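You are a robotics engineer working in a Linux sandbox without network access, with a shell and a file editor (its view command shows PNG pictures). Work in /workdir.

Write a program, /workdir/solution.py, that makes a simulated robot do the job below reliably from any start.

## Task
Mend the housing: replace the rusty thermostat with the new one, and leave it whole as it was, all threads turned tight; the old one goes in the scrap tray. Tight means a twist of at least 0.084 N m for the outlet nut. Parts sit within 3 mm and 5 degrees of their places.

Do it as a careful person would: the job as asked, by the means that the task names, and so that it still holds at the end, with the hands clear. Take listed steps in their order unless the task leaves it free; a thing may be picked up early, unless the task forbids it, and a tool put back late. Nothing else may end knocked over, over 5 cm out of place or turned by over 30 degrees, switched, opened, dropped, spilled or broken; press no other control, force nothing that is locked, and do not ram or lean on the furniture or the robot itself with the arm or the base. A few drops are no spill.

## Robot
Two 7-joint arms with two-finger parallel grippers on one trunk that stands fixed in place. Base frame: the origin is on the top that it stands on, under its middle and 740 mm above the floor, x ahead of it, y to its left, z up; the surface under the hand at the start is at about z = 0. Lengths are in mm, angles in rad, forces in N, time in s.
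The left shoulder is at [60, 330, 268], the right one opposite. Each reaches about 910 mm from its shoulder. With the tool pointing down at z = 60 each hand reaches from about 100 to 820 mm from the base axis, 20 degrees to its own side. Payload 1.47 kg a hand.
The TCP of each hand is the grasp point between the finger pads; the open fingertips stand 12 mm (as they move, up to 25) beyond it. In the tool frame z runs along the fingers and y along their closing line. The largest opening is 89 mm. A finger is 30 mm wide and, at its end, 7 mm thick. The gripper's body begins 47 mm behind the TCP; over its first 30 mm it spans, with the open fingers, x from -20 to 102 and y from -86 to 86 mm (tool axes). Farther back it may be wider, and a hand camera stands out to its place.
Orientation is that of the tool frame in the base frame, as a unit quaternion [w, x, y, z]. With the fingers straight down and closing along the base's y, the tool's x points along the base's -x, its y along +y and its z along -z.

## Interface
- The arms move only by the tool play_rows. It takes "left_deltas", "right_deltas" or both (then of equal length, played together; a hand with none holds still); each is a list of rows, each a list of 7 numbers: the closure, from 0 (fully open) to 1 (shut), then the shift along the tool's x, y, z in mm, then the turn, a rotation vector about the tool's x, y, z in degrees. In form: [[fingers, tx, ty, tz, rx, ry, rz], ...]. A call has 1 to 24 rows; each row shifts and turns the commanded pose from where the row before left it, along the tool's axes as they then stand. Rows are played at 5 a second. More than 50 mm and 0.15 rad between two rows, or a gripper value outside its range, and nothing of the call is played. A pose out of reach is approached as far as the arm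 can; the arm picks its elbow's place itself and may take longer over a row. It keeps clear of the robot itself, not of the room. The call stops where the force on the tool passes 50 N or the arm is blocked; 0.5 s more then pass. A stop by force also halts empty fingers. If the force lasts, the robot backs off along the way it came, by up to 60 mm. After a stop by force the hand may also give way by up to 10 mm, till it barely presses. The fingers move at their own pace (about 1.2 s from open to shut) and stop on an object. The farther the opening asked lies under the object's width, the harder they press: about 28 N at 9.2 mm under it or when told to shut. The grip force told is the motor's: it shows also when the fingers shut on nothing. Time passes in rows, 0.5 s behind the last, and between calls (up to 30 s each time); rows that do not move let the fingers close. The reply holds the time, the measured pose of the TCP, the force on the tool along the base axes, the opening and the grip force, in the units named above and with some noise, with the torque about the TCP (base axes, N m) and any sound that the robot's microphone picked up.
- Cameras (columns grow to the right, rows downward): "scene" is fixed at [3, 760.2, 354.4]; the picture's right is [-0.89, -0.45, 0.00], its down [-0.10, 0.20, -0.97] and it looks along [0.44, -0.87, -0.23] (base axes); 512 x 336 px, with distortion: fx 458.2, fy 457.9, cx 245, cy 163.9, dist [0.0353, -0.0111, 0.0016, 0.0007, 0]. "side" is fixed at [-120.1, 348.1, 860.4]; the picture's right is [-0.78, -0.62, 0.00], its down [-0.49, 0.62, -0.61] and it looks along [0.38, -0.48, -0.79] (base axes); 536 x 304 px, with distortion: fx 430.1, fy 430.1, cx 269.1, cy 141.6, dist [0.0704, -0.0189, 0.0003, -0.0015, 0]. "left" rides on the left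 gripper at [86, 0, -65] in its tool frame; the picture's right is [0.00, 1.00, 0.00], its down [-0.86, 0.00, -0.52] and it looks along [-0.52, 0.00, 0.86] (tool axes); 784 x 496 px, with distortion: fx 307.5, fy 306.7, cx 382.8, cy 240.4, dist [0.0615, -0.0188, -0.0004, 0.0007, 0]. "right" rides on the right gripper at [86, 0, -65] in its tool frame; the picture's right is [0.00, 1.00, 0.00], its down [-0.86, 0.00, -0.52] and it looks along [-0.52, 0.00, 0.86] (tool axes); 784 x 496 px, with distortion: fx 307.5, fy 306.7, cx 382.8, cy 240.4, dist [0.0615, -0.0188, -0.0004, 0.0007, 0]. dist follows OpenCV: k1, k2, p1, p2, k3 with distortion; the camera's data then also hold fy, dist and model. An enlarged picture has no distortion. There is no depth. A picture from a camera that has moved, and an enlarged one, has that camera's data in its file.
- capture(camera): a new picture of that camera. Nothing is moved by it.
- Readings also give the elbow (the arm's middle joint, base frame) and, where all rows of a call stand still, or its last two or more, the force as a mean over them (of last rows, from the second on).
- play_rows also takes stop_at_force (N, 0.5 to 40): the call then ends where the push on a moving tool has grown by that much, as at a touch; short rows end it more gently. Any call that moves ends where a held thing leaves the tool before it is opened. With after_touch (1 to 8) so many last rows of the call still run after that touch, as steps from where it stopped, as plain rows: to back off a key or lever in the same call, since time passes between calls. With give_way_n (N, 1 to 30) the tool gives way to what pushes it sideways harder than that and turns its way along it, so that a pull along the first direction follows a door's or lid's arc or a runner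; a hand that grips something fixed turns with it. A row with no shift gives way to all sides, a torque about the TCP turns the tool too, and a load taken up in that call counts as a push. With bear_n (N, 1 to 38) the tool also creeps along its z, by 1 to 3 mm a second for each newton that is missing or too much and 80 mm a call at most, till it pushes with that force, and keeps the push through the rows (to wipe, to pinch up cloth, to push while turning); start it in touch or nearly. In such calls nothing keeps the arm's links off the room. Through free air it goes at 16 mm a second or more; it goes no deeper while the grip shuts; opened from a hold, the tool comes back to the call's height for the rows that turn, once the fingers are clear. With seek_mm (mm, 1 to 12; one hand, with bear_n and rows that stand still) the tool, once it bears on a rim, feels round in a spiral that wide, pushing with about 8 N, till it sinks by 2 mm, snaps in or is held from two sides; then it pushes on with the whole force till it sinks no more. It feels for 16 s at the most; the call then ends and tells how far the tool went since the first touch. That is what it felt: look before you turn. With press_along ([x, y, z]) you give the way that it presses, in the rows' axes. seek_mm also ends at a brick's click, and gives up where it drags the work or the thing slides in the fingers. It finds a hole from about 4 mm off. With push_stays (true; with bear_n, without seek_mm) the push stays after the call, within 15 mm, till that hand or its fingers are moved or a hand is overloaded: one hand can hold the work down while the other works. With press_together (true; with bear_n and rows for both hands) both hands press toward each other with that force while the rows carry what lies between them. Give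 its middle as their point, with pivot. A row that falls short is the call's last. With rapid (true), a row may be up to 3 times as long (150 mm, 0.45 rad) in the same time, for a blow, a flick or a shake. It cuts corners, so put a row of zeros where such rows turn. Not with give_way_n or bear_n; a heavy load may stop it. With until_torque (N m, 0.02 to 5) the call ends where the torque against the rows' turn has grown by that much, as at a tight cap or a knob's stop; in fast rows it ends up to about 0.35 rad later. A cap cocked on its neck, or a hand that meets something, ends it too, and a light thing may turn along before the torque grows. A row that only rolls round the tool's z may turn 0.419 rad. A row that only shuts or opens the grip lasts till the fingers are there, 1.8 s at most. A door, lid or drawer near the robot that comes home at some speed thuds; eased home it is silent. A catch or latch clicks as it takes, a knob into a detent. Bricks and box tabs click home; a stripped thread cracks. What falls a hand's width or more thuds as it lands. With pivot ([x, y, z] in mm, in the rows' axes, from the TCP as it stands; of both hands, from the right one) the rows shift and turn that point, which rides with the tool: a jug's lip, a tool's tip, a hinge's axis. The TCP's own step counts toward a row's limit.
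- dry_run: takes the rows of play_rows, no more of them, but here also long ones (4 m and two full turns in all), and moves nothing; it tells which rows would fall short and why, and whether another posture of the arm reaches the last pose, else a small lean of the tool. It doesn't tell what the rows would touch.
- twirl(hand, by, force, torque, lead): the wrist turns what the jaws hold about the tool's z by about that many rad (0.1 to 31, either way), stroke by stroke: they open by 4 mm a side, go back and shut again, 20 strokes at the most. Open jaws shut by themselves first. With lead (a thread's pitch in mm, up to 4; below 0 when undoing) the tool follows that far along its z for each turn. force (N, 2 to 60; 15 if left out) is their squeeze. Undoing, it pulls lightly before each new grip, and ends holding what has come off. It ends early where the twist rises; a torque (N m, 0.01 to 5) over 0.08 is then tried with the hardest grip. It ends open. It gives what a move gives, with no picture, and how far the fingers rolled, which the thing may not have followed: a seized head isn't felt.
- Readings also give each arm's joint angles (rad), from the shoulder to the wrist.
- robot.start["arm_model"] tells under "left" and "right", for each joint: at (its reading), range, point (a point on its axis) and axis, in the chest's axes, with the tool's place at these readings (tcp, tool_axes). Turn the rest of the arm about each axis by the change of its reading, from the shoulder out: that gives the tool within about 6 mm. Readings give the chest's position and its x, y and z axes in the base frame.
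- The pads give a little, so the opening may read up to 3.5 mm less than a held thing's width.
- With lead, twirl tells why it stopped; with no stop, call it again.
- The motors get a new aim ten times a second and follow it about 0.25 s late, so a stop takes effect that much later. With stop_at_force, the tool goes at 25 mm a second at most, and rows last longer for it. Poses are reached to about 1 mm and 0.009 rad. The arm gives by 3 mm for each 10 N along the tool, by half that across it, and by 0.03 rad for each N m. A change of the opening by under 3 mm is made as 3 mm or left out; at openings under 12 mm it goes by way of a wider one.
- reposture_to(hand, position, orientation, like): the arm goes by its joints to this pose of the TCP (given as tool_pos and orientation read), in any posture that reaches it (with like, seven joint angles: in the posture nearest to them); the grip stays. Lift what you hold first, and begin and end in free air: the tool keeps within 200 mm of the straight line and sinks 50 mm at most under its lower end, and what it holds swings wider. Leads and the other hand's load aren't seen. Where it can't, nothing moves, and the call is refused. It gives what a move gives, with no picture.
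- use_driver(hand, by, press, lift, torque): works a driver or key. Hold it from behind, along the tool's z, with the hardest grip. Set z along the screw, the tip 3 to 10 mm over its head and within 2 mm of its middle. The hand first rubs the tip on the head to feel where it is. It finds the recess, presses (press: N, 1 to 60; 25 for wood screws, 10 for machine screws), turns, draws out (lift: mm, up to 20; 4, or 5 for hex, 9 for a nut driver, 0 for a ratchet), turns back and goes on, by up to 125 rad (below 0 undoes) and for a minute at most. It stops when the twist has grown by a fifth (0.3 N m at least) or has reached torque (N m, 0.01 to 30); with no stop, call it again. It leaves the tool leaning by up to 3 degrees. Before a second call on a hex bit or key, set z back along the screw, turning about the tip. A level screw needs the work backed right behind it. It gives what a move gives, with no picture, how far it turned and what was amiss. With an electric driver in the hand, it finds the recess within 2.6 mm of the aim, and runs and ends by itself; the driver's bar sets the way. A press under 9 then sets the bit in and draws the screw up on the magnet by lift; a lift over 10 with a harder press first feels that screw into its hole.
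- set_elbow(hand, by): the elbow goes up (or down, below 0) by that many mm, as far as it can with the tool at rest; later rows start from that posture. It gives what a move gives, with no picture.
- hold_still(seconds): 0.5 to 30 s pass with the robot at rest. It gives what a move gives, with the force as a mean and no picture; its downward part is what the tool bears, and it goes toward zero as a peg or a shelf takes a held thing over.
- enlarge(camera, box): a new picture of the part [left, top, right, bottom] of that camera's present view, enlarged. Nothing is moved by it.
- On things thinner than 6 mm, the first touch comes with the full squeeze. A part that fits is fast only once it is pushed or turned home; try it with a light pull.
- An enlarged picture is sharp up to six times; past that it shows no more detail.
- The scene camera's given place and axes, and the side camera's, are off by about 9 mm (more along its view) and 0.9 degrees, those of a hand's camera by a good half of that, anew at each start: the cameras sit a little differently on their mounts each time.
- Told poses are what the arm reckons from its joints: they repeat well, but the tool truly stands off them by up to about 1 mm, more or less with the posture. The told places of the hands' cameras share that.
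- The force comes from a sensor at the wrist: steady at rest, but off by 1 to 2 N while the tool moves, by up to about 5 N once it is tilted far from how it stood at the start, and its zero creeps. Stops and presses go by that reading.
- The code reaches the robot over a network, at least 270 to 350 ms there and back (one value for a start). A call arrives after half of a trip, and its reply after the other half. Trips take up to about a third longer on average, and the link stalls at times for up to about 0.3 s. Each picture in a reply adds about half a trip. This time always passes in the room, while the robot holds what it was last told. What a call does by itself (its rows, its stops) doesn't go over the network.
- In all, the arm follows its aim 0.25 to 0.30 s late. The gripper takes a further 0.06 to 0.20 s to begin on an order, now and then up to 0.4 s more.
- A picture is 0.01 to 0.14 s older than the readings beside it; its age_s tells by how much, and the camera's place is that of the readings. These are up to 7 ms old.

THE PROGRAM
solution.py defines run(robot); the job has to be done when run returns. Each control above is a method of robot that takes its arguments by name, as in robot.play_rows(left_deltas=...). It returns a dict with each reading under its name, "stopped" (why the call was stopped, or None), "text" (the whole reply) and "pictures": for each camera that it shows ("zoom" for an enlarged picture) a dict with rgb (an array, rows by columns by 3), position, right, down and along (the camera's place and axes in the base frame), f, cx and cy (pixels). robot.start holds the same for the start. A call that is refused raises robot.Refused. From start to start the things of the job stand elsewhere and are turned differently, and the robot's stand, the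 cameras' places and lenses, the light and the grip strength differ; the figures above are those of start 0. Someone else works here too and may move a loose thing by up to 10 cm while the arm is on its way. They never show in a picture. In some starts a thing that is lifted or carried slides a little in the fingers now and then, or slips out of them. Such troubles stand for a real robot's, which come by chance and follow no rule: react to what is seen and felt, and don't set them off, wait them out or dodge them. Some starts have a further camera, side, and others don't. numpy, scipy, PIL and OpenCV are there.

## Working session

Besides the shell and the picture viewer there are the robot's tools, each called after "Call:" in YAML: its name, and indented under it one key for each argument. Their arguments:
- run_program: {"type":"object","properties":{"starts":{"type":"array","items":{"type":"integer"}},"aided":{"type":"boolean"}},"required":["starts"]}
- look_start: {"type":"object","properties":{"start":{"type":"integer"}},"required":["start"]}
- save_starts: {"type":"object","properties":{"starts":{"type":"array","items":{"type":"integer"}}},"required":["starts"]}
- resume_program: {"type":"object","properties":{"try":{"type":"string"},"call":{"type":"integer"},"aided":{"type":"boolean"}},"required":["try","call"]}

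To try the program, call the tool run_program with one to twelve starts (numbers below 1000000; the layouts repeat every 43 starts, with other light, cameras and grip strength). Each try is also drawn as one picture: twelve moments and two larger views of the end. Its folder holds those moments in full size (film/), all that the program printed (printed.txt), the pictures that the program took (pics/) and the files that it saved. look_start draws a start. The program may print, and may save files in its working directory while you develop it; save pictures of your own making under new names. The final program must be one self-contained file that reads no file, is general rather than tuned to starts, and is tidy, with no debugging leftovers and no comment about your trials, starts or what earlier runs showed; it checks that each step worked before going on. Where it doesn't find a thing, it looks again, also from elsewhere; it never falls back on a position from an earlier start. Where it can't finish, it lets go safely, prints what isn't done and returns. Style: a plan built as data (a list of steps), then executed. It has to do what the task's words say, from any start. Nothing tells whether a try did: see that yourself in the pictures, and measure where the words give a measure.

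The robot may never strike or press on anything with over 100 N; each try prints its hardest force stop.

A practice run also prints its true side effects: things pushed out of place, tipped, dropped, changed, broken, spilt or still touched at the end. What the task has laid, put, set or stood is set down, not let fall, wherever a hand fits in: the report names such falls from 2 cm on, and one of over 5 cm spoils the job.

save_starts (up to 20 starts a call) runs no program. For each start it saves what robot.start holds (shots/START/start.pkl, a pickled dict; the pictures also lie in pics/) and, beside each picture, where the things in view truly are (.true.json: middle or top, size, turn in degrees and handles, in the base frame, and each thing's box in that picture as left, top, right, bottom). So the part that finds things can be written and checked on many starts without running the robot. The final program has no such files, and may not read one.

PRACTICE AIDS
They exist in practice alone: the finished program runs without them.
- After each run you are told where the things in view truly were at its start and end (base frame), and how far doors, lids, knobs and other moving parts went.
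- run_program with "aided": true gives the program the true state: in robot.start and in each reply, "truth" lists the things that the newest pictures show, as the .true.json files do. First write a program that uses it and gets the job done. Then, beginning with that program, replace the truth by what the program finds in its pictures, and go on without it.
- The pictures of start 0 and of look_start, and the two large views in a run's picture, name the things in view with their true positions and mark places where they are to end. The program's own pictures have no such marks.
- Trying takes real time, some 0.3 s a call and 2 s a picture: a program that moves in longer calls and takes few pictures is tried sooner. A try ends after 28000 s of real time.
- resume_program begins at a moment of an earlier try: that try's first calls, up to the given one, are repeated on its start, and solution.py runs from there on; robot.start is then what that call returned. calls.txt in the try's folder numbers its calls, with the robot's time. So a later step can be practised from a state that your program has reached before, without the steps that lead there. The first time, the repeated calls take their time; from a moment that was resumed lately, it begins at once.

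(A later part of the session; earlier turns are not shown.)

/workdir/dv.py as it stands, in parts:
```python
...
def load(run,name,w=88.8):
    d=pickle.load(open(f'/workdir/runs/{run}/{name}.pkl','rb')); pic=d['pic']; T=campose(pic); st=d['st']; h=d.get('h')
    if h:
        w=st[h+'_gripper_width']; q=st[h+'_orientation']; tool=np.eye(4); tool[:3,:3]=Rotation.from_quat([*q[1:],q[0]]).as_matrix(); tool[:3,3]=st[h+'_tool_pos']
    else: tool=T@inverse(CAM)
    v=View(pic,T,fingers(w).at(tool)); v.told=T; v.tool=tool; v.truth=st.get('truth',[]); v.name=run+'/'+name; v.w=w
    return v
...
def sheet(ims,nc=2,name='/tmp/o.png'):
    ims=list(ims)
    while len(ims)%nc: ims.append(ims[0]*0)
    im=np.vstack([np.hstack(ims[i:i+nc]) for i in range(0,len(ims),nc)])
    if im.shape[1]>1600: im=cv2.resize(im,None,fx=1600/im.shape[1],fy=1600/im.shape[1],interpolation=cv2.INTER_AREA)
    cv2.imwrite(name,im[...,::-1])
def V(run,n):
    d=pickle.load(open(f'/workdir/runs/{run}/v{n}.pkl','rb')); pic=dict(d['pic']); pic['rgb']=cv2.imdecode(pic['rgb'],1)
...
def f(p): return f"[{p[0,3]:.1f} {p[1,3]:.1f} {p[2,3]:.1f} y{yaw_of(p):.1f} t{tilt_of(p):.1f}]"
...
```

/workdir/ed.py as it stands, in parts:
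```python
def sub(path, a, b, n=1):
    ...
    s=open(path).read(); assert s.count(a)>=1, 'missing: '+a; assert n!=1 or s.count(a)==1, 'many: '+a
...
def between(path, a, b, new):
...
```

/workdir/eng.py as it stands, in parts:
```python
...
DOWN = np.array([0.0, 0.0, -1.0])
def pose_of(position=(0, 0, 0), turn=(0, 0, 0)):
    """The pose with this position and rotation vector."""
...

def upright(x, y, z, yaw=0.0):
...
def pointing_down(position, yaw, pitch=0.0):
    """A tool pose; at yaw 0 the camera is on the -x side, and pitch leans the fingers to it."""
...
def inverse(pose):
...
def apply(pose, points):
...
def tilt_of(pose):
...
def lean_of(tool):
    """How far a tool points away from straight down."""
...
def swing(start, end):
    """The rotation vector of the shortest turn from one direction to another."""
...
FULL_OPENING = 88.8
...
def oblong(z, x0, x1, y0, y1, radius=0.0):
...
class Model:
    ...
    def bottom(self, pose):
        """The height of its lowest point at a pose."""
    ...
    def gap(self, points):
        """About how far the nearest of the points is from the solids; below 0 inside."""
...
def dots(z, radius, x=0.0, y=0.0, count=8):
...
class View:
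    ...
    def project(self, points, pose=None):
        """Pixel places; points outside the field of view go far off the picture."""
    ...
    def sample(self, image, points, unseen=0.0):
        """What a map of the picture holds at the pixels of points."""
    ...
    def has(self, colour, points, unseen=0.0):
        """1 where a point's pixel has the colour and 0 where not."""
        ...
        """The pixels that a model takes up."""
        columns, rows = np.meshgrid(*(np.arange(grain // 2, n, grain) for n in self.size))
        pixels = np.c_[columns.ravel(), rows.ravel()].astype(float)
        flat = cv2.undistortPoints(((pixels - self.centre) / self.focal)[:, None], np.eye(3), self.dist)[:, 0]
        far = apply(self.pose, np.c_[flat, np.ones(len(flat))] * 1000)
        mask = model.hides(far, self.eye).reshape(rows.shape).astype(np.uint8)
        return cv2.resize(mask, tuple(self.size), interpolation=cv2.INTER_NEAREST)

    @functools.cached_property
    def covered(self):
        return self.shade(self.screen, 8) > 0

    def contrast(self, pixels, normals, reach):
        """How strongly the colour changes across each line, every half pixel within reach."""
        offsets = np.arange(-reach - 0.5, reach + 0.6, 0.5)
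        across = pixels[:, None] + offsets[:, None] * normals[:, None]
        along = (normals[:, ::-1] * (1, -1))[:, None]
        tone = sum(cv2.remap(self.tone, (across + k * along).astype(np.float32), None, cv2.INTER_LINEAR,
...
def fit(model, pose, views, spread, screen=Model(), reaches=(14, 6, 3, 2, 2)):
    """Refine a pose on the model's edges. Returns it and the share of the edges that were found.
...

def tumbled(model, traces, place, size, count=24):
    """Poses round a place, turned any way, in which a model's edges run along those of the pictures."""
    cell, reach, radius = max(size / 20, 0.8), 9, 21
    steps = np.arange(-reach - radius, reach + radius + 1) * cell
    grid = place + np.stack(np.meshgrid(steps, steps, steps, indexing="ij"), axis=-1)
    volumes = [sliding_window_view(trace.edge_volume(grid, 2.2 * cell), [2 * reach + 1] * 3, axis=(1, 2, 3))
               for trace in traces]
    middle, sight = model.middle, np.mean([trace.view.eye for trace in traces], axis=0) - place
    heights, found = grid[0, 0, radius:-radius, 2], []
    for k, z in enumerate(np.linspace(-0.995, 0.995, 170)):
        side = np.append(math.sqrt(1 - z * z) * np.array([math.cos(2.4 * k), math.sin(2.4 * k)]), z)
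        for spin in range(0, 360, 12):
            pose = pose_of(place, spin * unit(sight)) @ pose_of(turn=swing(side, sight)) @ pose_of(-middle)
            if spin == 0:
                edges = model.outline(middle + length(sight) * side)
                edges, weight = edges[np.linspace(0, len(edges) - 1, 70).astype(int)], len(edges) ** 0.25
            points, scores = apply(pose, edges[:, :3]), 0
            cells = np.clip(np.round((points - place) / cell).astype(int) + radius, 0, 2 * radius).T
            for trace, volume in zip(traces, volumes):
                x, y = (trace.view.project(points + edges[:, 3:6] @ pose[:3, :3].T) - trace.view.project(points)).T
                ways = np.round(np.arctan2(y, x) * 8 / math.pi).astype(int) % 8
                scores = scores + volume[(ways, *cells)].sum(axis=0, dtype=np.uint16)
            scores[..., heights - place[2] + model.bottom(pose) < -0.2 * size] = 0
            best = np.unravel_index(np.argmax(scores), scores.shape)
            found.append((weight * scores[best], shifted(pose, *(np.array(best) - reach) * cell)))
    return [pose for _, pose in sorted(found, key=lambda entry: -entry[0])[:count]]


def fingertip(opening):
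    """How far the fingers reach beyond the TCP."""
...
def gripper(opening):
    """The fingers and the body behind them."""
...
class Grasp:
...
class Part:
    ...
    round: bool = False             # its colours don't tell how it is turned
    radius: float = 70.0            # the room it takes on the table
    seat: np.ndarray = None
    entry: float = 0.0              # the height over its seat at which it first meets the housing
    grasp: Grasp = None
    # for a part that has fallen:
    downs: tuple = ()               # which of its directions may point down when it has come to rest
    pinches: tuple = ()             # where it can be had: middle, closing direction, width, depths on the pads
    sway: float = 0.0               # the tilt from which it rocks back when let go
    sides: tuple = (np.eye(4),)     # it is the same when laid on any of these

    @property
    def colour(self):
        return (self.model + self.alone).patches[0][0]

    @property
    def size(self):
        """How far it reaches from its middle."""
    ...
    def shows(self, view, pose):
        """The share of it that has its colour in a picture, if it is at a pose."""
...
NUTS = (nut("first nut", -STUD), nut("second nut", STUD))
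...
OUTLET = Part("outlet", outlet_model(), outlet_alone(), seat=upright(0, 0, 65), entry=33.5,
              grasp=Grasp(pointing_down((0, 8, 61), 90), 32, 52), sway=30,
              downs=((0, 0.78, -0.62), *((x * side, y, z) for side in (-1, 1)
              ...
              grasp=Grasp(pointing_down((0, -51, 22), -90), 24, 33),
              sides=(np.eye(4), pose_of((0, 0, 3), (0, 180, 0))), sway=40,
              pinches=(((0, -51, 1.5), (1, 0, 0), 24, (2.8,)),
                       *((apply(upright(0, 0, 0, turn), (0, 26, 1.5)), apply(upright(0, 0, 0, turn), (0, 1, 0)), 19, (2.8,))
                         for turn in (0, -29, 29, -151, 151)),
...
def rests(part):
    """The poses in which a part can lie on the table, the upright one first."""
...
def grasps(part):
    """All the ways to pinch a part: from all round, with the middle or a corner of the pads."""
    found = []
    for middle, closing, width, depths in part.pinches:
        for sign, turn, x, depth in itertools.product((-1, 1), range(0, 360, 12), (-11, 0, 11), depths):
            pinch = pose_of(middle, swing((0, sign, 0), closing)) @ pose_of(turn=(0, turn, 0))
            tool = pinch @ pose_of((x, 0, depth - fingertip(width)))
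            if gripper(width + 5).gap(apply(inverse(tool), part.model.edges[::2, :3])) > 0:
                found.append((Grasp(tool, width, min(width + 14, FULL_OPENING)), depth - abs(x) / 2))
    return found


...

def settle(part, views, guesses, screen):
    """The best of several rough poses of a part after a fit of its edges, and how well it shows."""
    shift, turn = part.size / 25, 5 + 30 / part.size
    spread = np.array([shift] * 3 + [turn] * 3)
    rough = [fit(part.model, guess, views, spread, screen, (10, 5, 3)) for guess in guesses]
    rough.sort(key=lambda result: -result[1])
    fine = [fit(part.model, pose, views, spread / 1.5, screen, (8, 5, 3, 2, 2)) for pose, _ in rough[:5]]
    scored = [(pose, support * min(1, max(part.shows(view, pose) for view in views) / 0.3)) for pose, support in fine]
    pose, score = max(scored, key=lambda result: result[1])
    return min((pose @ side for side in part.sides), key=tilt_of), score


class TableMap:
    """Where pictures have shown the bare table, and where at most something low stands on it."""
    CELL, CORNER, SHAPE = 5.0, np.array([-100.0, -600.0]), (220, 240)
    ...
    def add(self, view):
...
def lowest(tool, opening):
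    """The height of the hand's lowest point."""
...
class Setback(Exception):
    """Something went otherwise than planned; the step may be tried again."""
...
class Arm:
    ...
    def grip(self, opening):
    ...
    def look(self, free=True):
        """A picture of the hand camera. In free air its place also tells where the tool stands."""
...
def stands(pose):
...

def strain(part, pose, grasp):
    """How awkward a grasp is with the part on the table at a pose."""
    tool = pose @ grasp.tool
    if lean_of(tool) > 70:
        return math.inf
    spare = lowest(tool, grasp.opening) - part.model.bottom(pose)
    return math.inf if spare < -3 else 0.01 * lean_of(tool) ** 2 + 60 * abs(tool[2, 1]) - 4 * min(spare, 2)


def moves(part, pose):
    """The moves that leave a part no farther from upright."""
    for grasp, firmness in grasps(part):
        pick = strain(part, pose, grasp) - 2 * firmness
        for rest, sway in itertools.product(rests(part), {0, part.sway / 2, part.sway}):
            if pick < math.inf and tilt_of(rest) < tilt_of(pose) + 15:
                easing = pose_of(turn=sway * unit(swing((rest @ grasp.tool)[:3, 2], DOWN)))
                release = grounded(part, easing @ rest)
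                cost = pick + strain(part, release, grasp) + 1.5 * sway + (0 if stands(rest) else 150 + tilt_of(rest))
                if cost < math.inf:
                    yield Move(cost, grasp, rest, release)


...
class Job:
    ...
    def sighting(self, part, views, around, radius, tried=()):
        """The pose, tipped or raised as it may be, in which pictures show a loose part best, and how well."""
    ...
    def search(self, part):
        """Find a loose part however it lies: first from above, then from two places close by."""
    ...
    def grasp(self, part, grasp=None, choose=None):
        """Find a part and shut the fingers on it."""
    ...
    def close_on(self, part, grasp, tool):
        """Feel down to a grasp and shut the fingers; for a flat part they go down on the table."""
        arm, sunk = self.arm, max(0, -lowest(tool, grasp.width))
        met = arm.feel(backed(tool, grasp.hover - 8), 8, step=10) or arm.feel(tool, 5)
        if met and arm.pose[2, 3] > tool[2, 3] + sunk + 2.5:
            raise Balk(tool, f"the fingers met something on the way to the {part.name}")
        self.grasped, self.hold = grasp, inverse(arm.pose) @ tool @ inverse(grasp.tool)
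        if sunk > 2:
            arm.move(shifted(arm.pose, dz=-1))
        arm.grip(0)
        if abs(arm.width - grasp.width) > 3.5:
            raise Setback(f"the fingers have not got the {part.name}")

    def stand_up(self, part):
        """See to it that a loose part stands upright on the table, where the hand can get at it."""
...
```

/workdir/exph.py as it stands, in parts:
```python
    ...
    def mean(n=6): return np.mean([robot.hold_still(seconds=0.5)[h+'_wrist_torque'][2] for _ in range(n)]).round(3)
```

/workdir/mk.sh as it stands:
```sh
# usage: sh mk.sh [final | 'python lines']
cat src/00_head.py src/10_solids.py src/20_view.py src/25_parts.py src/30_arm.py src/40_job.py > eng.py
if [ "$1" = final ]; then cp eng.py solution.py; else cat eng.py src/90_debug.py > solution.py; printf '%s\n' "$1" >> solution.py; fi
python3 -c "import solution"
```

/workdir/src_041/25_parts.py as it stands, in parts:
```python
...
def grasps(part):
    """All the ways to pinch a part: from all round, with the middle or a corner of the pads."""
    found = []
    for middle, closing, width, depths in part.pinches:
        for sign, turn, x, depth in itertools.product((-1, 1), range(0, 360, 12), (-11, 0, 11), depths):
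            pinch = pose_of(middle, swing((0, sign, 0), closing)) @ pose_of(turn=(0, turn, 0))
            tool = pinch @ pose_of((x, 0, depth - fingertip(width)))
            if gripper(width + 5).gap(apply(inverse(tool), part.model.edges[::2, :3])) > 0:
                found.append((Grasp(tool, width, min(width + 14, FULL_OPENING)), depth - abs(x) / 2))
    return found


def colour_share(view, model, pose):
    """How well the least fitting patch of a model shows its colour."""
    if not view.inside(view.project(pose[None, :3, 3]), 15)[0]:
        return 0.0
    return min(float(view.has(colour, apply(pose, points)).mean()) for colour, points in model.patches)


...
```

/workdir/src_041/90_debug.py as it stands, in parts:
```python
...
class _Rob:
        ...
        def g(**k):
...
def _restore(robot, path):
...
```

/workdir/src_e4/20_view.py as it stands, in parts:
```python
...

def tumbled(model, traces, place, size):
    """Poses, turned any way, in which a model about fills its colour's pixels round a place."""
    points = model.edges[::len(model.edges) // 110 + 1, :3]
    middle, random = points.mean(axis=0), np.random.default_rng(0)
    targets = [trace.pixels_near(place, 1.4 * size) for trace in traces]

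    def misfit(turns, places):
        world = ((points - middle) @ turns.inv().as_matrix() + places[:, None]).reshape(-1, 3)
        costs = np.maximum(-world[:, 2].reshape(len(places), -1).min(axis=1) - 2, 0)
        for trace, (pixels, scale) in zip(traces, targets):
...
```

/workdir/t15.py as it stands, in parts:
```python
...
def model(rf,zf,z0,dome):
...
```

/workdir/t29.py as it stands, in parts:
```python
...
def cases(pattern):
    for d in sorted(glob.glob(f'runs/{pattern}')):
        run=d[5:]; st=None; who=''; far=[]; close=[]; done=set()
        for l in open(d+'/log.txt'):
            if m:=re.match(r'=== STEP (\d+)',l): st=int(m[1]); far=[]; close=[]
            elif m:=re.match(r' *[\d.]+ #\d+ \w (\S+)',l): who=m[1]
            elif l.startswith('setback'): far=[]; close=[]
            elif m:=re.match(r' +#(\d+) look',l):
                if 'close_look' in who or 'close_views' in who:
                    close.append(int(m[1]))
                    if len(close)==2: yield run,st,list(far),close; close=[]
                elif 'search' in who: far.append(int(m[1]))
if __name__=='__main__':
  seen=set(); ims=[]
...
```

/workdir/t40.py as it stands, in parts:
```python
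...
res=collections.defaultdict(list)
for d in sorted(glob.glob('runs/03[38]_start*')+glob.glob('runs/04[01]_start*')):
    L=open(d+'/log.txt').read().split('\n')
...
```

View /tmp/o.png

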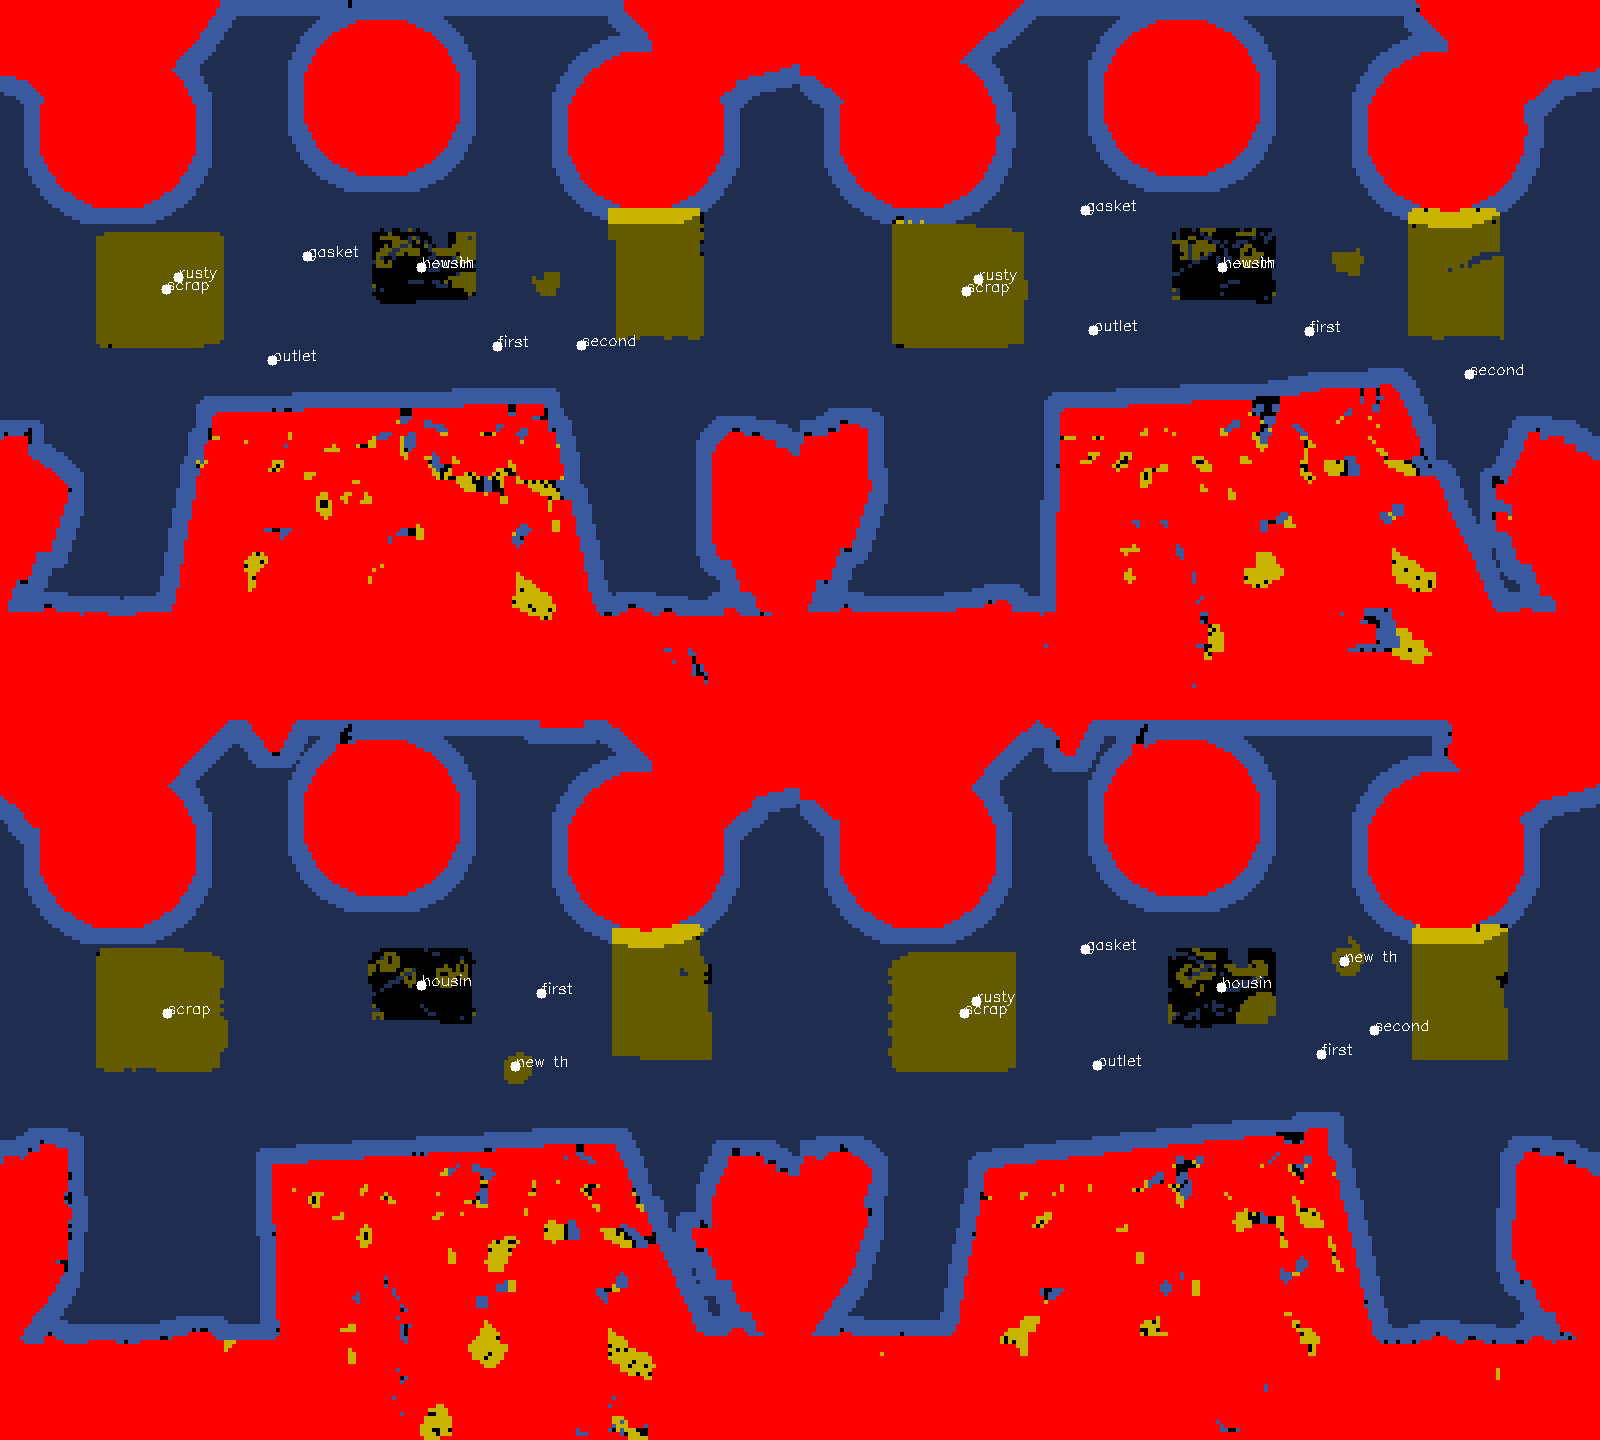

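```bash
cd /workdir && cat > t41.py <<'E'
from t29 import *
import os
def traycases():
  for d in sorted(glob.glob('runs/04[01]_start*')):
    log=open(d+'/log.txt').read(); m=re.search(r'#(\d+) look[^\n]*\n(?: +fit[^\n]*\n)*done: put the rusty',log)
    if not m: continue
    j=s._restore(R,f'{d}/state9.pkl'); yield d,j,V(d[5:],int(m[1]))
    m=re.search(r'STEP 8 .*\n(?:.*\n)*? +#(\d+) look',log); yield d+' empty',j,V(d[5:],int(m[1]))
if __name__=='__main__':
  ims=[]
  for d,j,v in traycases():
    px=v.project(apply(j.poses[s.TRAY],oblong(20,-85,85,-85,85))); lo=np.maximum(px.min(0),0).astype(int); hi=np.minimum(px.max(0),v.size).astype(int)
    im=v.rgb.copy(); im2=im.copy(); im2[v.colours['rust']]=(255,0,255)
    ims.append(cv2.resize(np.hstack([im[lo[1]:hi[1],lo[0]:hi[0]],im2[lo[1]:hi[1],lo[0]:hi[0]]]),(320,160))); cv2.putText(ims[-1],d[5:],(5,15),0,.5,(255,255,255))
  sheet(ims,6)
E
python3 t41.py
```

```text
(no output)
```

View /tmp/o.png

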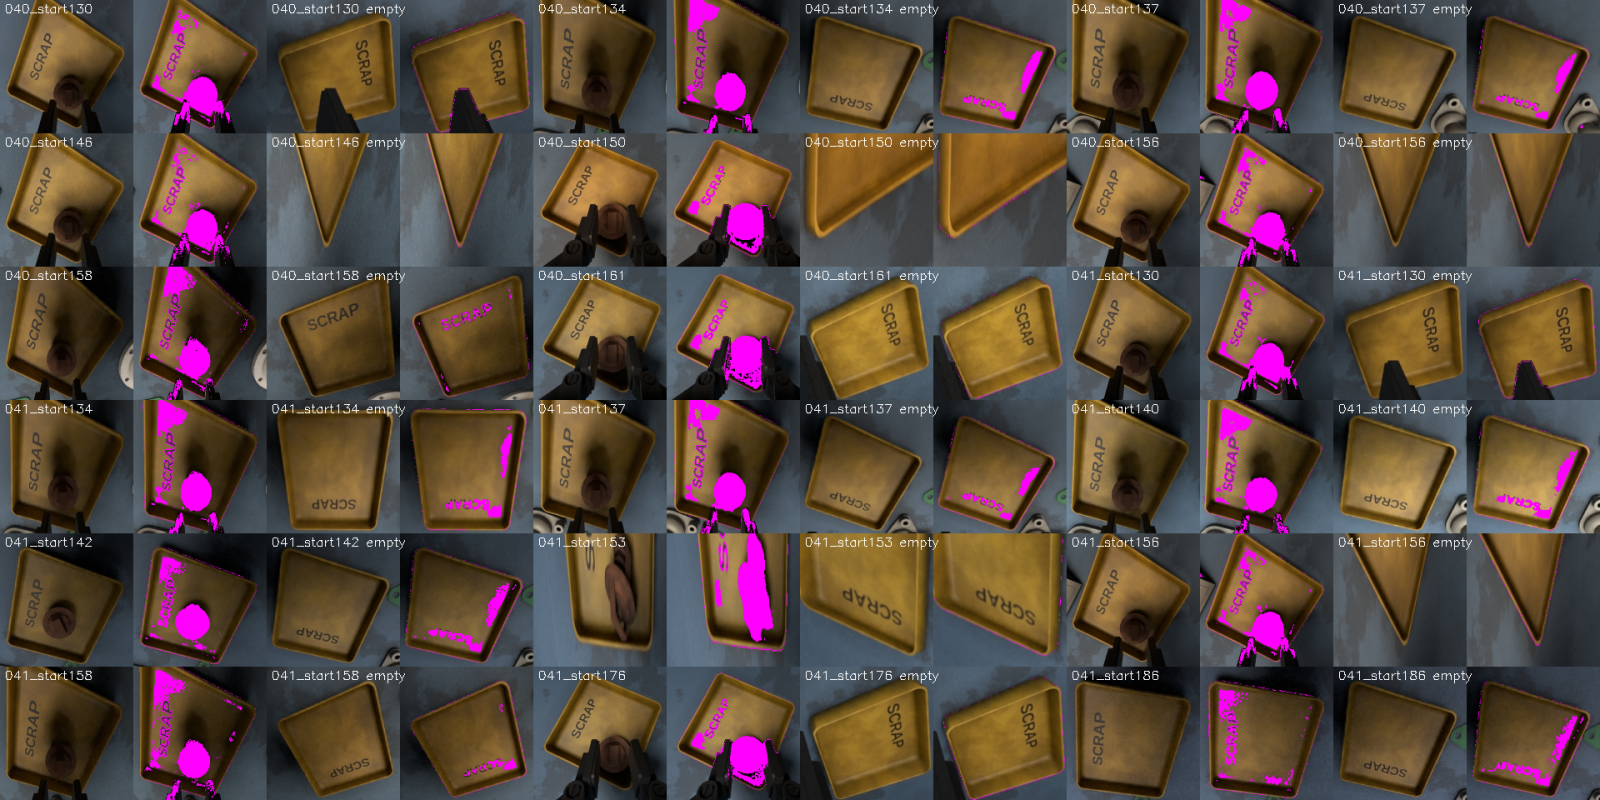

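```bash
cd /workdir && cat > t42.py <<'E'
from t41 import *
for d,j,v in traycases():
    disc=np.r_[dots(24,19,count=16),dots(24,12,count=10),dots(24,5,count=4)]
    grid=[(x,y,0) for x in range(-48,49,3) for y in range(-48,49,3)]
    P=apply(j.poses[s.TRAY],(np.array(grid)[:,None]+disc).reshape(-1,3))
    sh=v.has('rust',P).reshape(len(grid),-1).mean(1)
    red,green,blue=np.log(cv2.GaussianBlur(v.rgb.astype(np.float32),(0,0),1)+6).transpose(2,0,1)
    hue=(red-green)/np.maximum(red-blue,0.1)
    H=v.sample(hue,P,np.nan).reshape(len(grid),-1); k=sh.argmax()
    print(d[5:],'%.2f'%sh.max(),grid[k][:2],'hue %.2f tray %.2f'%(np.nanmedian(H[k]),np.nanmedian(H)))
E
python3 t42.py 2>&1 | grep -v Warn | paste - - 
```

```text
  print(d[5:],'%.2f'%sh.max(),grid[k][:2],'hue %.2f tray %.2f'%(np.nanmedian(H[k]),np.nanmedian(H)))	040_start130 1.00 (-36, -33) hue 0.59 tray 0.32
040_start130 empty 0.00 (-48, -48) hue 0.23 tray 0.24	040_start134 1.00 (-24, 15) hue 0.56 tray 0.32
040_start134 empty 0.40 (-45, 39) hue 0.33 tray 0.31	040_start137 1.00 (9, 12) hue 0.56 tray 0.32
040_start137 empty 0.37 (39, 30) hue 0.32 tray 0.30	040_start146 1.00 (-33, 24) hue 0.56 tray 0.31
040_start146 empty 0.00 (-48, -48) hue nan tray 0.27	040_start150 1.00 (-39, -36) hue 0.57 tray 0.33
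040_start150 empty 0.00 (-48, -48) hue 0.27 tray 0.27	040_start156 1.00 (-36, -30) hue 0.57 tray 0.33
040_start156 empty 0.00 (-48, -48) hue 0.30 tray 0.29	040_start158 1.00 (9, 9) hue 0.56 tray 0.33
040_start158 empty 0.30 (9, -48) hue 0.30 tray 0.27	040_start161 1.00 (-42, -36) hue 0.58 tray 0.29
040_start161 empty 0.00 (-48, -48) hue 0.22 tray 0.22	041_start130 1.00 (-36, -33) hue 0.58 tray 0.32
041_start130 empty 0.00 (-48, -48) hue 0.24 tray 0.24	041_start134 1.00 (-24, 15) hue 0.56 tray 0.33
041_start134 empty 0.47 (33, 42) hue 0.34 tray 0.30	041_start137 1.00 (-24, 15) hue 0.57 tray 0.32
041_start137 empty 0.37 (-27, 39) hue 0.32 tray 0.30	041_start140 1.00 (-24, 15) hue 0.57 tray 0.30
041_start140 empty 0.50 (48, 36) hue 0.32 tray 0.29	041_start142 1.00 (-12, 9) hue 0.59 tray 0.32
041_start142 empty 0.47 (36, 36) hue 0.33 tray 0.30	041_start153 1.00 (-15, 45) hue 0.60 tray 0.31
041_start153 empty 0.00 (-48, -48) hue nan tray 0.22	041_start156 1.00 (-30, 24) hue 0.57 tray 0.33
041_start156 empty 0.00 (-48, -48) hue nan tray 0.31	041_start158 1.00 (-24, 18) hue 0.56 tray 0.33
041_start158 empty 0.40 (36, 42) hue 0.34 tray 0.29	041_start176 1.00 (-48, -42) hue 0.59 tray 0.29
041_start176 empty 0.00 (-48, -48) hue 0.22 tray 0.22	041_start186 0.50 (-42, -42) hue 0.38 tray 0.33
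041_start186 empty 0.47 (42, -42) hue 0.37 tray 0.33	
```

```bash
cd /workdir && cat > t43.py <<'E'
from t29 import *
for part in (s.NUTS[0],s.OUTLET,s.NEW):
    print(part.name,len(s.grasps(part)))
    seen=set()
    for r in s.rests(part)[1:]:
        k=(round(tilt_of(r)),round(r[2,1],1))
        if k in seen: continue
        seen.add(k); ms=sorted(s.moves(part,r),key=lambda m:m.cost)
        up=[m for m in ms if tilt_of(m.rest)<tilt_of(r)-15]
        print('  rest',k,len(up),[(round(m.cost),m.grasp.width,round(lean_of(r@m.grasp.tool)),round(lean_of(m.release@m.grasp.tool)),round(tilt_of(m.release))) for m in up[:60:12]])
E
python3 t43.py
python3 - <<'E'
from ed import *
sub('J','''        for rest, sway in itertools.product(rests(part), {0, part.sway / 2, part.sway}):
            if pick < math.inf and tilt_of(rest) < tilt_of(pose) + 15:
''','''        for rest, sway in itertools.product(rests(part), {0, part.sway / 2, part.sway}):
            if pick < math.inf and tilt_of(rest) < tilt_of(pose) + 15 and (stands(rest) or sway < part.sway):
''')
sub('P','''    sway: float = 0.0               # the tilt from which it rocks back when let go
''','''    play: float = 5.0               # how much wider than at a pinch it may be between the pads
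    sway: float = 0.0               # the tilt from which it rocks back upright when let go
''')
sub('P','if gripper(width + 5).gap(','if gripper(width + part.play).gap(')
sub('P','Grasp(pointing_down((0, 8, 61), 90), 32, 52), sway=30,','Grasp(pointing_down((0, 8, 61), 90), 32, 52), play=2, sway=30,')
sub('P','(0, 180, 0))), sway=40,','(0, 180, 0))), play=8.5, sway=40,')
sub('P','(0, 1, 0)), 19, (2.8,))','(0, 1, 0)), 15.5, (2.8,))')
E
sh mk.sh ''; python3 t43.py
```

```text
first nut 1260
  rest (90, np.float64(0.0)) 6 [(60, 14, 6, 69, 15)]
  rest (90, np.float64(0.9)) 6 [(60, 14, 6, 69, 15)]
  rest (90, np.float64(-0.9)) 6 [(60, 14, 6, 69, 15)]
  rest (180, np.float64(-0.0)) 30 [(313, 14, 0, 60, 120), (322, 14, 48, 12, 120), (346, 14, 60, 11, 112)]
outlet 2069
  rest (52, np.float64(-0.8)) 1130 [(-39, 32, 28, 24, 0), (-29, 32, 4, 48, 0), (-26, 32, 16, 36, 0), (-23, 32, 16, 21, 15), (-19, 32, 16, 36, 0)]
  rest (120, np.float64(0.8)) 870 [(51, 32, 53, 57, 15), (62, 32, 53, 57, 15), (68, 32, 53, 57, 15), (71, 32, 42, 54, 30), (73, 32, 41, 55, 30)]
  rest (141, np.float64(0.1)) 495 [(172, 19.3, 51, 60, 30), (183, 19.3, 51, 60, 30), (185, 19.3, 53, 60, 30), (190, 19.3, 58, 60, 30), (201, 19.3, 67, 60, 30)]
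new thermostat 2892
  rest (64, np.float64(0.0)) 376 [(-19, 54, 28, 36, 0), (-12, 54, 40, 18, 6), (-8, 54, 28, 36, 0), (-4, 54, 16, 48, 0), (-3, 54, 28, 30, 6)]
  rest (64, np.float64(-0.6)) 376 [(-19, 54, 28, 36, 0), (-12, 54, 40, 18, 6), (-8, 54, 28, 36, 0), (-4, 54, 16, 48, 0), (-3, 54, 28, 30, 6)]
  rest (64, np.float64(0.6)) 376 [(-19, 54, 28, 36, 0), (-12, 54, 40, 18, 6), (-8, 54, 28, 36, 0), (-4, 54, 16, 48, 0), (-3, 54, 28, 30, 6)]
  rest (64, np.float64(-0.9)) 368 [(-19, 54, 28, 36, 0), (-12, 54, 40, 18, 6), (-8, 54, 28, 36, 0), (-4, 54, 16, 48, 0), (-3, 54, 28, 30, 6)]
  rest (64, np.float64(0.9)) 368 [(-19, 54, 28, 36, 0), (-12, 54, 40, 18, 6), (-8, 54, 28, 36, 0), (-4, 54, 16, 48, 0), (-3, 54, 28, 30, 6)]
  rest (143, np.float64(-0.6)) 126 [(210, 54, 35, 44, 64), (218, 54, 47, 29, 67), (222, 54, 11, 68, 64), (226, 54, 59, 17, 67), (232, 54, 11, 68, 64)]
  rest (143, np.float64(0.6)) 126 [(210, 54, 35, 44, 64), (218, 54, 47, 29, 67), (222, 54, 11, 68, 64), (226, 54, 59, 17, 67), (232, 54, 11, 68, 64)]
  rest (180, np.float64(-0.0)) 1044 [(261, 54, 24, 13, 143), (264, 54, 24, 10, 146), (271, 54, 24, 13, 143), (272, 54, 24, 13, 143), (272, 54, 0, 31, 149)]
first nut 1260
  rest (90, np.float64(0.0)) 6 [(60, 14, 6, 69, 15)]
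  rest (90, np.float64(0.9)) 6 [(60, 14, 6, 69, 15)]
  rest (90, np.float64(-0.9)) 6 [(60, 14, 6, 69, 15)]
  rest (180, np.float64(-0.0)) 0 []
outlet 915
  rest (52, np.float64(-0.8)) 893 [(-39, 32, 28, 24, 0), (-29, 32, 4, 48, 0), (-24, 32, 40, 12, 0), (-21, 32, 28, 24, 0), (-18, 32, 4, 48, 0)]
  rest (120, np.float64(0.8)) 92 [(106, 32, 61, 60, 0), (131, 32, 56, 34, 30), (143, 32, 49, 42, 30), (148, 32, 37, 53, 30), (151, 32, 70, 36, 30)]
  rest (141, np.float64(0.1)) 258 [(172, 19.3, 51, 60, 30), (183, 19.3, 51, 60, 30), (185, 19.3, 53, 60, 30), (190, 19.3, 58, 60, 30), (201, 19.3, 67, 60, 30)]
new thermostat 2892
  rest (64, np.float64(0.0)) 376 [(-19, 54, 28, 36, 0), (-12, 54, 40, 18, 6), (-8, 54, 28, 36, 0), (-4, 54, 16, 48, 0), (-3, 54, 28, 30, 6)]
  rest (64, np.float64(-0.6)) 376 [(-19, 54, 28, 36, 0), (-12, 54, 40, 18, 6), (-8, 54, 28, 36, 0), (-4, 54, 16, 48, 0), (-3, 54, 28, 30, 6)]
  rest (64, np.float64(0.6)) 376 [(-19, 54, 28, 36, 0), (-12, 54, 40, 18, 6), (-8, 54, 28, 36, 0), (-4, 54, 16, 48, 0), (-3, 54, 28, 30, 6)]
  rest (64, np.float64(-0.9)) 368 [(-19, 54, 28, 36, 0), (-12, 54, 40, 18, 6), (-8, 54, 28, 36, 0), (-4, 54, 16, 48, 0), (-3, 54, 28, 30, 6)]
  rest (64, np.float64(0.9)) 368 [(-19, 54, 28, 36, 0), (-12, 54, 40, 18, 6), (-8, 54, 28, 36, 0), (-4, 54, 16, 48, 0), (-3, 54, 28, 30, 6)]
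  rest (143, np.float64(-0.6)) 72 [(210, 54, 35, 44, 64), (219, 54, 47, 29, 67), (226, 54, 59, 17, 67), (233, 54, 23, 53, 67), (242, 54, 35, 41, 67)]
  rest (143, np.float64(0.6)) 72 [(210, 54, 35, 44, 64), (219, 54, 47, 29, 67), (226, 54, 59, 17, 67), (233, 54, 23, 53, 67), (242, 54, 35, 41, 67)]
  rest (180, np.float64(-0.0)) 624 [(261, 54, 24, 13, 143), (264, 54, 24, 10, 146), (272, 54, 0, 37, 143), (272, 54, 36, 1, 143), (274, 54, 24, 10, 146)]
```

```bash
cd /workdir && cp src_041/25_parts.py src/25_parts.py && python3 - <<'E'
from ed import *
sub('P','''    sway: float = 0.0               # the tilt from which it rocks back when let go
''','''    sway: float = 0.0               # the tilt from which it rocks back upright when let go
''')
between('P','''    """All the ways to pinch a part''','def colour_share','''    """All the ways to pinch a part, from all round, with how firm each is.

    One with a corner of the pads is less firm, and so is one where a pad rides on a ridge."""
    found = []
    for middle, closing, width, depths in part.pinches:
        for sign, turn, x, depth in itertools.product((-1, 1), range(0, 360, 12), (-11, 0, 11), depths):
            pinch = pose_of(middle, swing((0, sign, 0), closing)) @ pose_of(turn=(0, turn, 0))
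            tool = pinch @ pose_of((x, 0, depth - fingertip(width)))
            gap = gripper(width + 5).gap(apply(inverse(tool), part.model.edges[::2, :3]))
            if gap > 0:
                firmness = depth - abs(x) / 2 - 20 * (gap < 1.3)
                found.append((Grasp(tool, width, min(width + 14, FULL_OPENING)), firmness))
    return found


''')
between('J','def strain(','def moves','''def strain(part, pose, grasp, sink):
    """How awkward a grasp is on a part that lies on the table; the fingers may go that far below the part."""
    tool = pose @ grasp.tool
    if lean_of(tool) > 70:
        return math.inf
    spare = lowest(tool, grasp.opening) - part.model.bottom(pose)
    return math.inf if spare < -sink else 0.01 * lean_of(tool) ** 2 + 60 * abs(tool[2, 1]) - 4 * min(spare, 2)


''')
sub('J','pick = strain(part, pose, grasp) - 2','pick = strain(part, pose, grasp, 3) - 2')
sub('J','''                cost = pick + strain(part, release, grasp) + 1.5 * sway + (0 if stands(rest) else 150 + tilt_of(rest))
''','''                detour = 0 if stands(rest) else 150 + tilt_of(rest)
                cost = pick + strain(part, release, grasp, 8) + 1.5 * sway + detour
''')
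sub('J','''        arm.grip(0)
        if abs(arm.width - grasp.width) > 3.5:
            raise Setback(f"the fingers have not got the {part.name}")
''','''        arm.grip(0)
        if not (-3.5 if grasp is part.grasp else -7) < arm.width - grasp.width < 3.5:
            raise Setback(f"the fingers have not got the {part.name}")
        self.grasped = dataclasses.replace(grasp, width=min(grasp.width, arm.width))
''')
sub('J','''        self.grasped, self.hold = grasp, inverse(arm.pose) @ tool @ inverse(grasp.tool)
''','''        self.hold = inverse(arm.pose) @ tool @ inverse(grasp.tool)
''')
E
sh mk.sh ''; python3 t43.py | grep -v "(64,"; python3 - <<'E'
from t29 import *
import collections
for p in (s.NUTS[0],s.OUTLET,s.NEW,s.GASKET):
    print(p.name,collections.Counter((g.width,f<-9) for g,f in s.grasps(p)))
E
```

```text
first nut 1260
  rest (90, np.float64(0.0)) 13 [(100, 14, 6, 69, 15), (139, 14, 6, 66, 30)]
  rest (90, np.float64(0.9)) 13 [(100, 14, 6, 69, 15), (139, 14, 6, 66, 30)]
  rest (90, np.float64(-0.9)) 13 [(100, 14, 6, 69, 15), (139, 14, 6, 66, 30)]
  rest (180, np.float64(-0.0)) 12 [(360, 14, 60, 15, 105)]
outlet 2069
  rest (52, np.float64(-0.8)) 1146 [(-39, 32, 28, 24, 0), (-28, 32, 28, 24, 0), (-23, 32, 16, 21, 15), (-19, 32, 16, 36, 0), (-15, 32, 8, 60, 0)]
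  rest (120, np.float64(0.8)) 874 [(91, 32, 53, 57, 15), (102, 32, 53, 57, 15), (107, 32, 65, 48, 15), (110, 32, 29, 66, 30), (112, 32, 41, 70, 15)]
  rest (141, np.float64(0.1)) 292 [(172, 19.3, 51, 60, 30), (183, 19.3, 51, 60, 30), (185, 19.3, 53, 60, 30), (190, 19.3, 58, 60, 30), (201, 19.3, 67, 60, 30)]
new thermostat 2892
  rest (143, np.float64(-0.6)) 112 [(210, 54, 35, 44, 64), (219, 54, 47, 29, 67), (226, 54, 59, 17, 67), (233, 54, 23, 53, 67), (242, 54, 35, 41, 67)]
  rest (143, np.float64(0.6)) 112 [(210, 54, 35, 44, 64), (219, 54, 47, 29, 67), (226, 54, 59, 17, 67), (233, 54, 23, 53, 67), (242, 54, 35, 41, 67)]
  rest (180, np.float64(-0.0)) 1042 [(261, 54, 24, 13, 143), (264, 54, 24, 10, 146), (272, 54, 0, 37, 143), (272, 54, 36, 1, 143), (274, 54, 24, 10, 146)]
first nut Counter({(14, np.True_): 1080, (10.3, np.False_): 180})
outlet Counter({(32, np.False_): 1116, (32, np.True_): 701, (19.3, np.False_): 170, (72, np.False_): 63, (72, np.True_): 13, (19.3, np.True_): 6})
new thermostat Counter({(54, np.False_): 2880, (12, np.True_): 12})
gasket Counter({(3, np.False_): 414, (19, np.False_): 114, (19, np.True_): 110, (24, np.False_): 102, (24, np.True_): 8, (3, np.True_): 4})
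```

```bash
cd /workdir && python3 - <<'E'
from ed import *
# tumbled diversity
sub('V','def tumbled(model, traces, place, size, count=24):\n    """Poses round a place, turned any way, in which a model\'s edges run along those of the pictures."""',
 'def tumbled(model, traces, place, size):\n    """Poses round a place, turned any way; first those in which a model\'s edges run along the pictures\'."""')
sub('V','''    return [pose for _, pose in sorted(found, key=lambda entry: -entry[0])[:count]]
''','''    return [pose for _, pose in sorted(found, key=lambda entry: -entry[0])]
''')
sub('P','''def settle(part, views, guesses, screen):
    """The best of several rough poses of a part after a fit of its edges, and how well it shows."""
''','''def varied(part, poses, count=24):
    """The first few of some poses that are not turned like one before them."""
    turns = np.array([upright(0, 0, 0, turn)[:3, :3] for turn in np.arange(0, 360, 10 if part.round else 360)])
    chosen, taken = [], np.zeros((1, 3, 3))
    for pose in poses:
        if len(chosen) < count and (len(chosen) < count / 2 or (taken * pose[:3, :3]).sum(axis=(1, 2)).max() < 2.85):
            chosen.append(pose)
            taken = np.r_[taken, pose[:3, :3] @ turns]
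    return chosen


def settle(part, views, guesses, screen):
    """The best of several rough poses of a part after a fit of its edges, and how well it shows."""
''')
sub('P','for guess in guesses]\n    rough.sort','for guess in varied(part, guesses)]\n    rough.sort')
E
sh mk.sh ''; cat t31.py; cat > t44.py <<'E'
from t29 import *
run='041_start178'; j=s._restore(R,f'runs/{run}/state5.pkl'); part=s.NUTS[1]; j.seated.discard(part)
for ns in ([175],[178,180],[83,85],[107,109]):
    vs=[V(run,n) for n in ns]; c=[t for t in vs[0].truth if 'nut' in t['name'] and 'centre' in t][1]['centre']
    with contextlib.redirect_stdout(io.StringIO()): p,sc=j.sighting(part,vs,np.array(c,float),35)
    print(ns,c,f(p),sc)
E
python3 t44.py
```

```text
from t29 import *
C=pickle.load(open('cases.pkl','rb')); sel=eval(sys.argv[1]); ims=[]
for i,(run,st,far,close,name,c,tilt) in enumerate(C):
    if not sel(i,name): continue
    part=STEP[st]; vs=[V(run,n) for n in close]
    j=s._restore(R,f'runs/{run}/state{st}.pkl'); j.seated.discard(part); j.upset.add(part); t0=time.time()
    with contextlib.redirect_stdout(io.StringIO()):
        tr=[j.traces(part,v) for v in vs]; L=s.lumps(tr,part.size,c+(8,-8,0),30+part.size/2,lambda g:True)
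        pose,sc=j.sighting(part,vs,c+(8,-8,0),30+part.size/2)
    print(i,run[4:],close[0],name,c.astype(int),tilt,'lump',[(p-c).astype(int).tolist() for p in L[:3]],'|',pose is not None and f(pose),round(sc,2),'%.0fs'%(time.time()-t0),flush=True)
[175] [390.0, -198.0, 5.0] [390.0 -198.7 9.8 y-172.2 t176.1] 0.8121629337437641
[178, 180] [390.0, -198.0, 5.0] [390.4 -198.4 10.7 y47.0 t173.4] 0.7173800939278333
[83, 85] [304.0, 14.0, 5.0] [303.7 13.4 10.6 y-127.6 t157.2] 0.9009215521490253
[107, 109] [365.0, 61.0, 5.0] [364.9 60.6 9.9 y77.9 t162.4] 0.7931869745146168
```

```bash
cd /workdir && grep -oh "<outlet nut \[[-0-9.]*, [-0-9.]*, [0-9]\.0\] [-0-9.]* [0-9]*>" runs/03[4-9]_start*/log.txt runs/04*_start*/log.txt | sort -u | awk '{print $5,$7}' | sort | uniq -c; python3 - <<'E'
import pickle
C=pickle.load(open('cases.pkl','rb'))
print(len(C),[(i,c[4][:6],c[6]) for i,c in enumerate(C)])
E
```

```text
    110 5.0] 0>
      6 5.0] 180>
      2 5.0] 1>
      3 7.0] 90>
42 [(0, 'first ', 0), (1, 'second', 0), (2, 'second', 0), (3, 'new th', 0), (4, 'outlet', 141), (5, 'outlet', 69), (6, 'gasket', 9), (7, 'rusty ', 64), (8, 'second', 90), (9, 'new th', 0), (10, 'rusty ', 63), (11, 'outlet', 141), (12, 'outlet', 53), (13, 'second', 0), (14, 'first ', 0), (15, 'second', 0), (16, 'second', 0), (17, 'first ', 0), (18, 'second', 0), (19, 'first ', 0), (20, 'outlet', 141), (21, 'outlet', 141), (22, 'outlet', 57), (23, 'outlet', 141), (24, 'outlet', 53), (25, 'second', 0), (26, 'outlet', 39), (27, 'outlet', 0), (28, 'outlet', 141), (29, 'outlet', 141), (30, 'outlet', 141), (31, 'outlet', 141), (32, 'outlet', 141), (33, 'outlet', 141), (34, 'outlet', 141), (35, 'outlet', 55), (36, 'new th', 64), (37, 'new th', 64), (38, 'second', 0), (39, 'first ', 0), (40, 'second', 0), (41, 'new th',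 63)]
```

```bash
cd /workdir && python3 - <<'E'
from ed import *
sub('P','''    pose, score = max(scored, key=lambda result: result[1])
    return min(''','''    pose, score = max(scored, key=lambda result: result[1])
    if part in NUTS:
        lying, support = max((fit(part.model, resting(part, pose) @ upright(0, 0, 0, turn), views, (1, 1, 1, 0.1, 0.1, 8),
                                  screen, (5, 3, 2, 2)) for turn in (-20, 0, 20)), key=lambda result: result[1])
        pose = lying if support > score - 0.15 else pose
    return min(''')
sub('P','''@functools.cache
def grasps(part):''','''def resting(part, pose):
    """The pose tipped about the part's middle onto the nearest side that it can lie on."""
    up = max((rest[2, :3] for rest in rests(part)), key=lambda up: up @ pose[2, :3])
    middle = apply(pose, part.model.middle)
    return pose_of(middle, swing(pose[:3, :3] @ up, -DOWN)) @ pose_of(-middle) @ pose


@functools.cache
def grasps(part):''')
E
sh mk.sh ''; python3 t44.py; (python3 t31.py 'lambda i,n:i%2==0' > /tmp/a.txt &  python3 t31.py 'lambda i,n:i%2==1' > /tmp/b.txt; wait); sort -n /tmp/a.txt /tmp/b.txt | sed 's/lump.*|/|/' | cut -c1-130
```

```text
[175] [390.0, -198.0, 5.0] [390.1 -198.5 9.8 y-172.5 t180.0] 0.8121629337437641
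[178, 180] [390.0, -198.0, 5.0] [390.1 -198.3 10.2 y28.0 t180.0] 0.7173800939278333
[83, 85] [304.0, 14.0, 5.0] [303.7 13.6 10.4 y-151.4 t180.0] 0.9009215521490253
[107, 109] [365.0, 61.0, 5.0] [364.6 60.7 9.1 y99.7 t180.0] 0.7931869745146168Traceback (most recent call last):
  File "/workdir/t31.py", line 8, in <module>
    tr=[j.traces(part,v) for v in vs]; L=s.lumps(tr,part.size,c+(8,-8,0),30+part.size/2,lambda g:True)
                                         ~~~~~~~^^^^^^^^^^^^^^^^^^^^^^^^^^^^^^^^^^^^^^^^^^^^^^^^^^^^^^
  File "/workdir/solution.py", line 543, in lumps
    for layer, share in ((layers.min(axis=0), 0.55), (layers.max(axis=0), 1.3)))
                          ^^^^^^^^^^
AttributeError: 'list' object has no attribute 'min'
Traceback (most recent call last):
  File "/workdir/t31.py", line 8, in <module>
    tr=[j.traces(part,v) for v in vs]; L=s.lumps(tr,part.size,c+(8,-8,0),30+part.size/2,lambda g:True)
                                         ~~~~~~~^^^^^^^^^^^^^^^^^^^^^^^^^^^^^^^^^^^^^^^^^^^^^^^^^^^^^^
  File "/workdir/solution.py", line 543, in lumps
    for layer, share in ((layers.min(axis=0), 0.55), (layers.max(axis=0), 1.3)))
                          ^^^^^^^^^^
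AttributeError: 'list' object has no attribute 'min'
```

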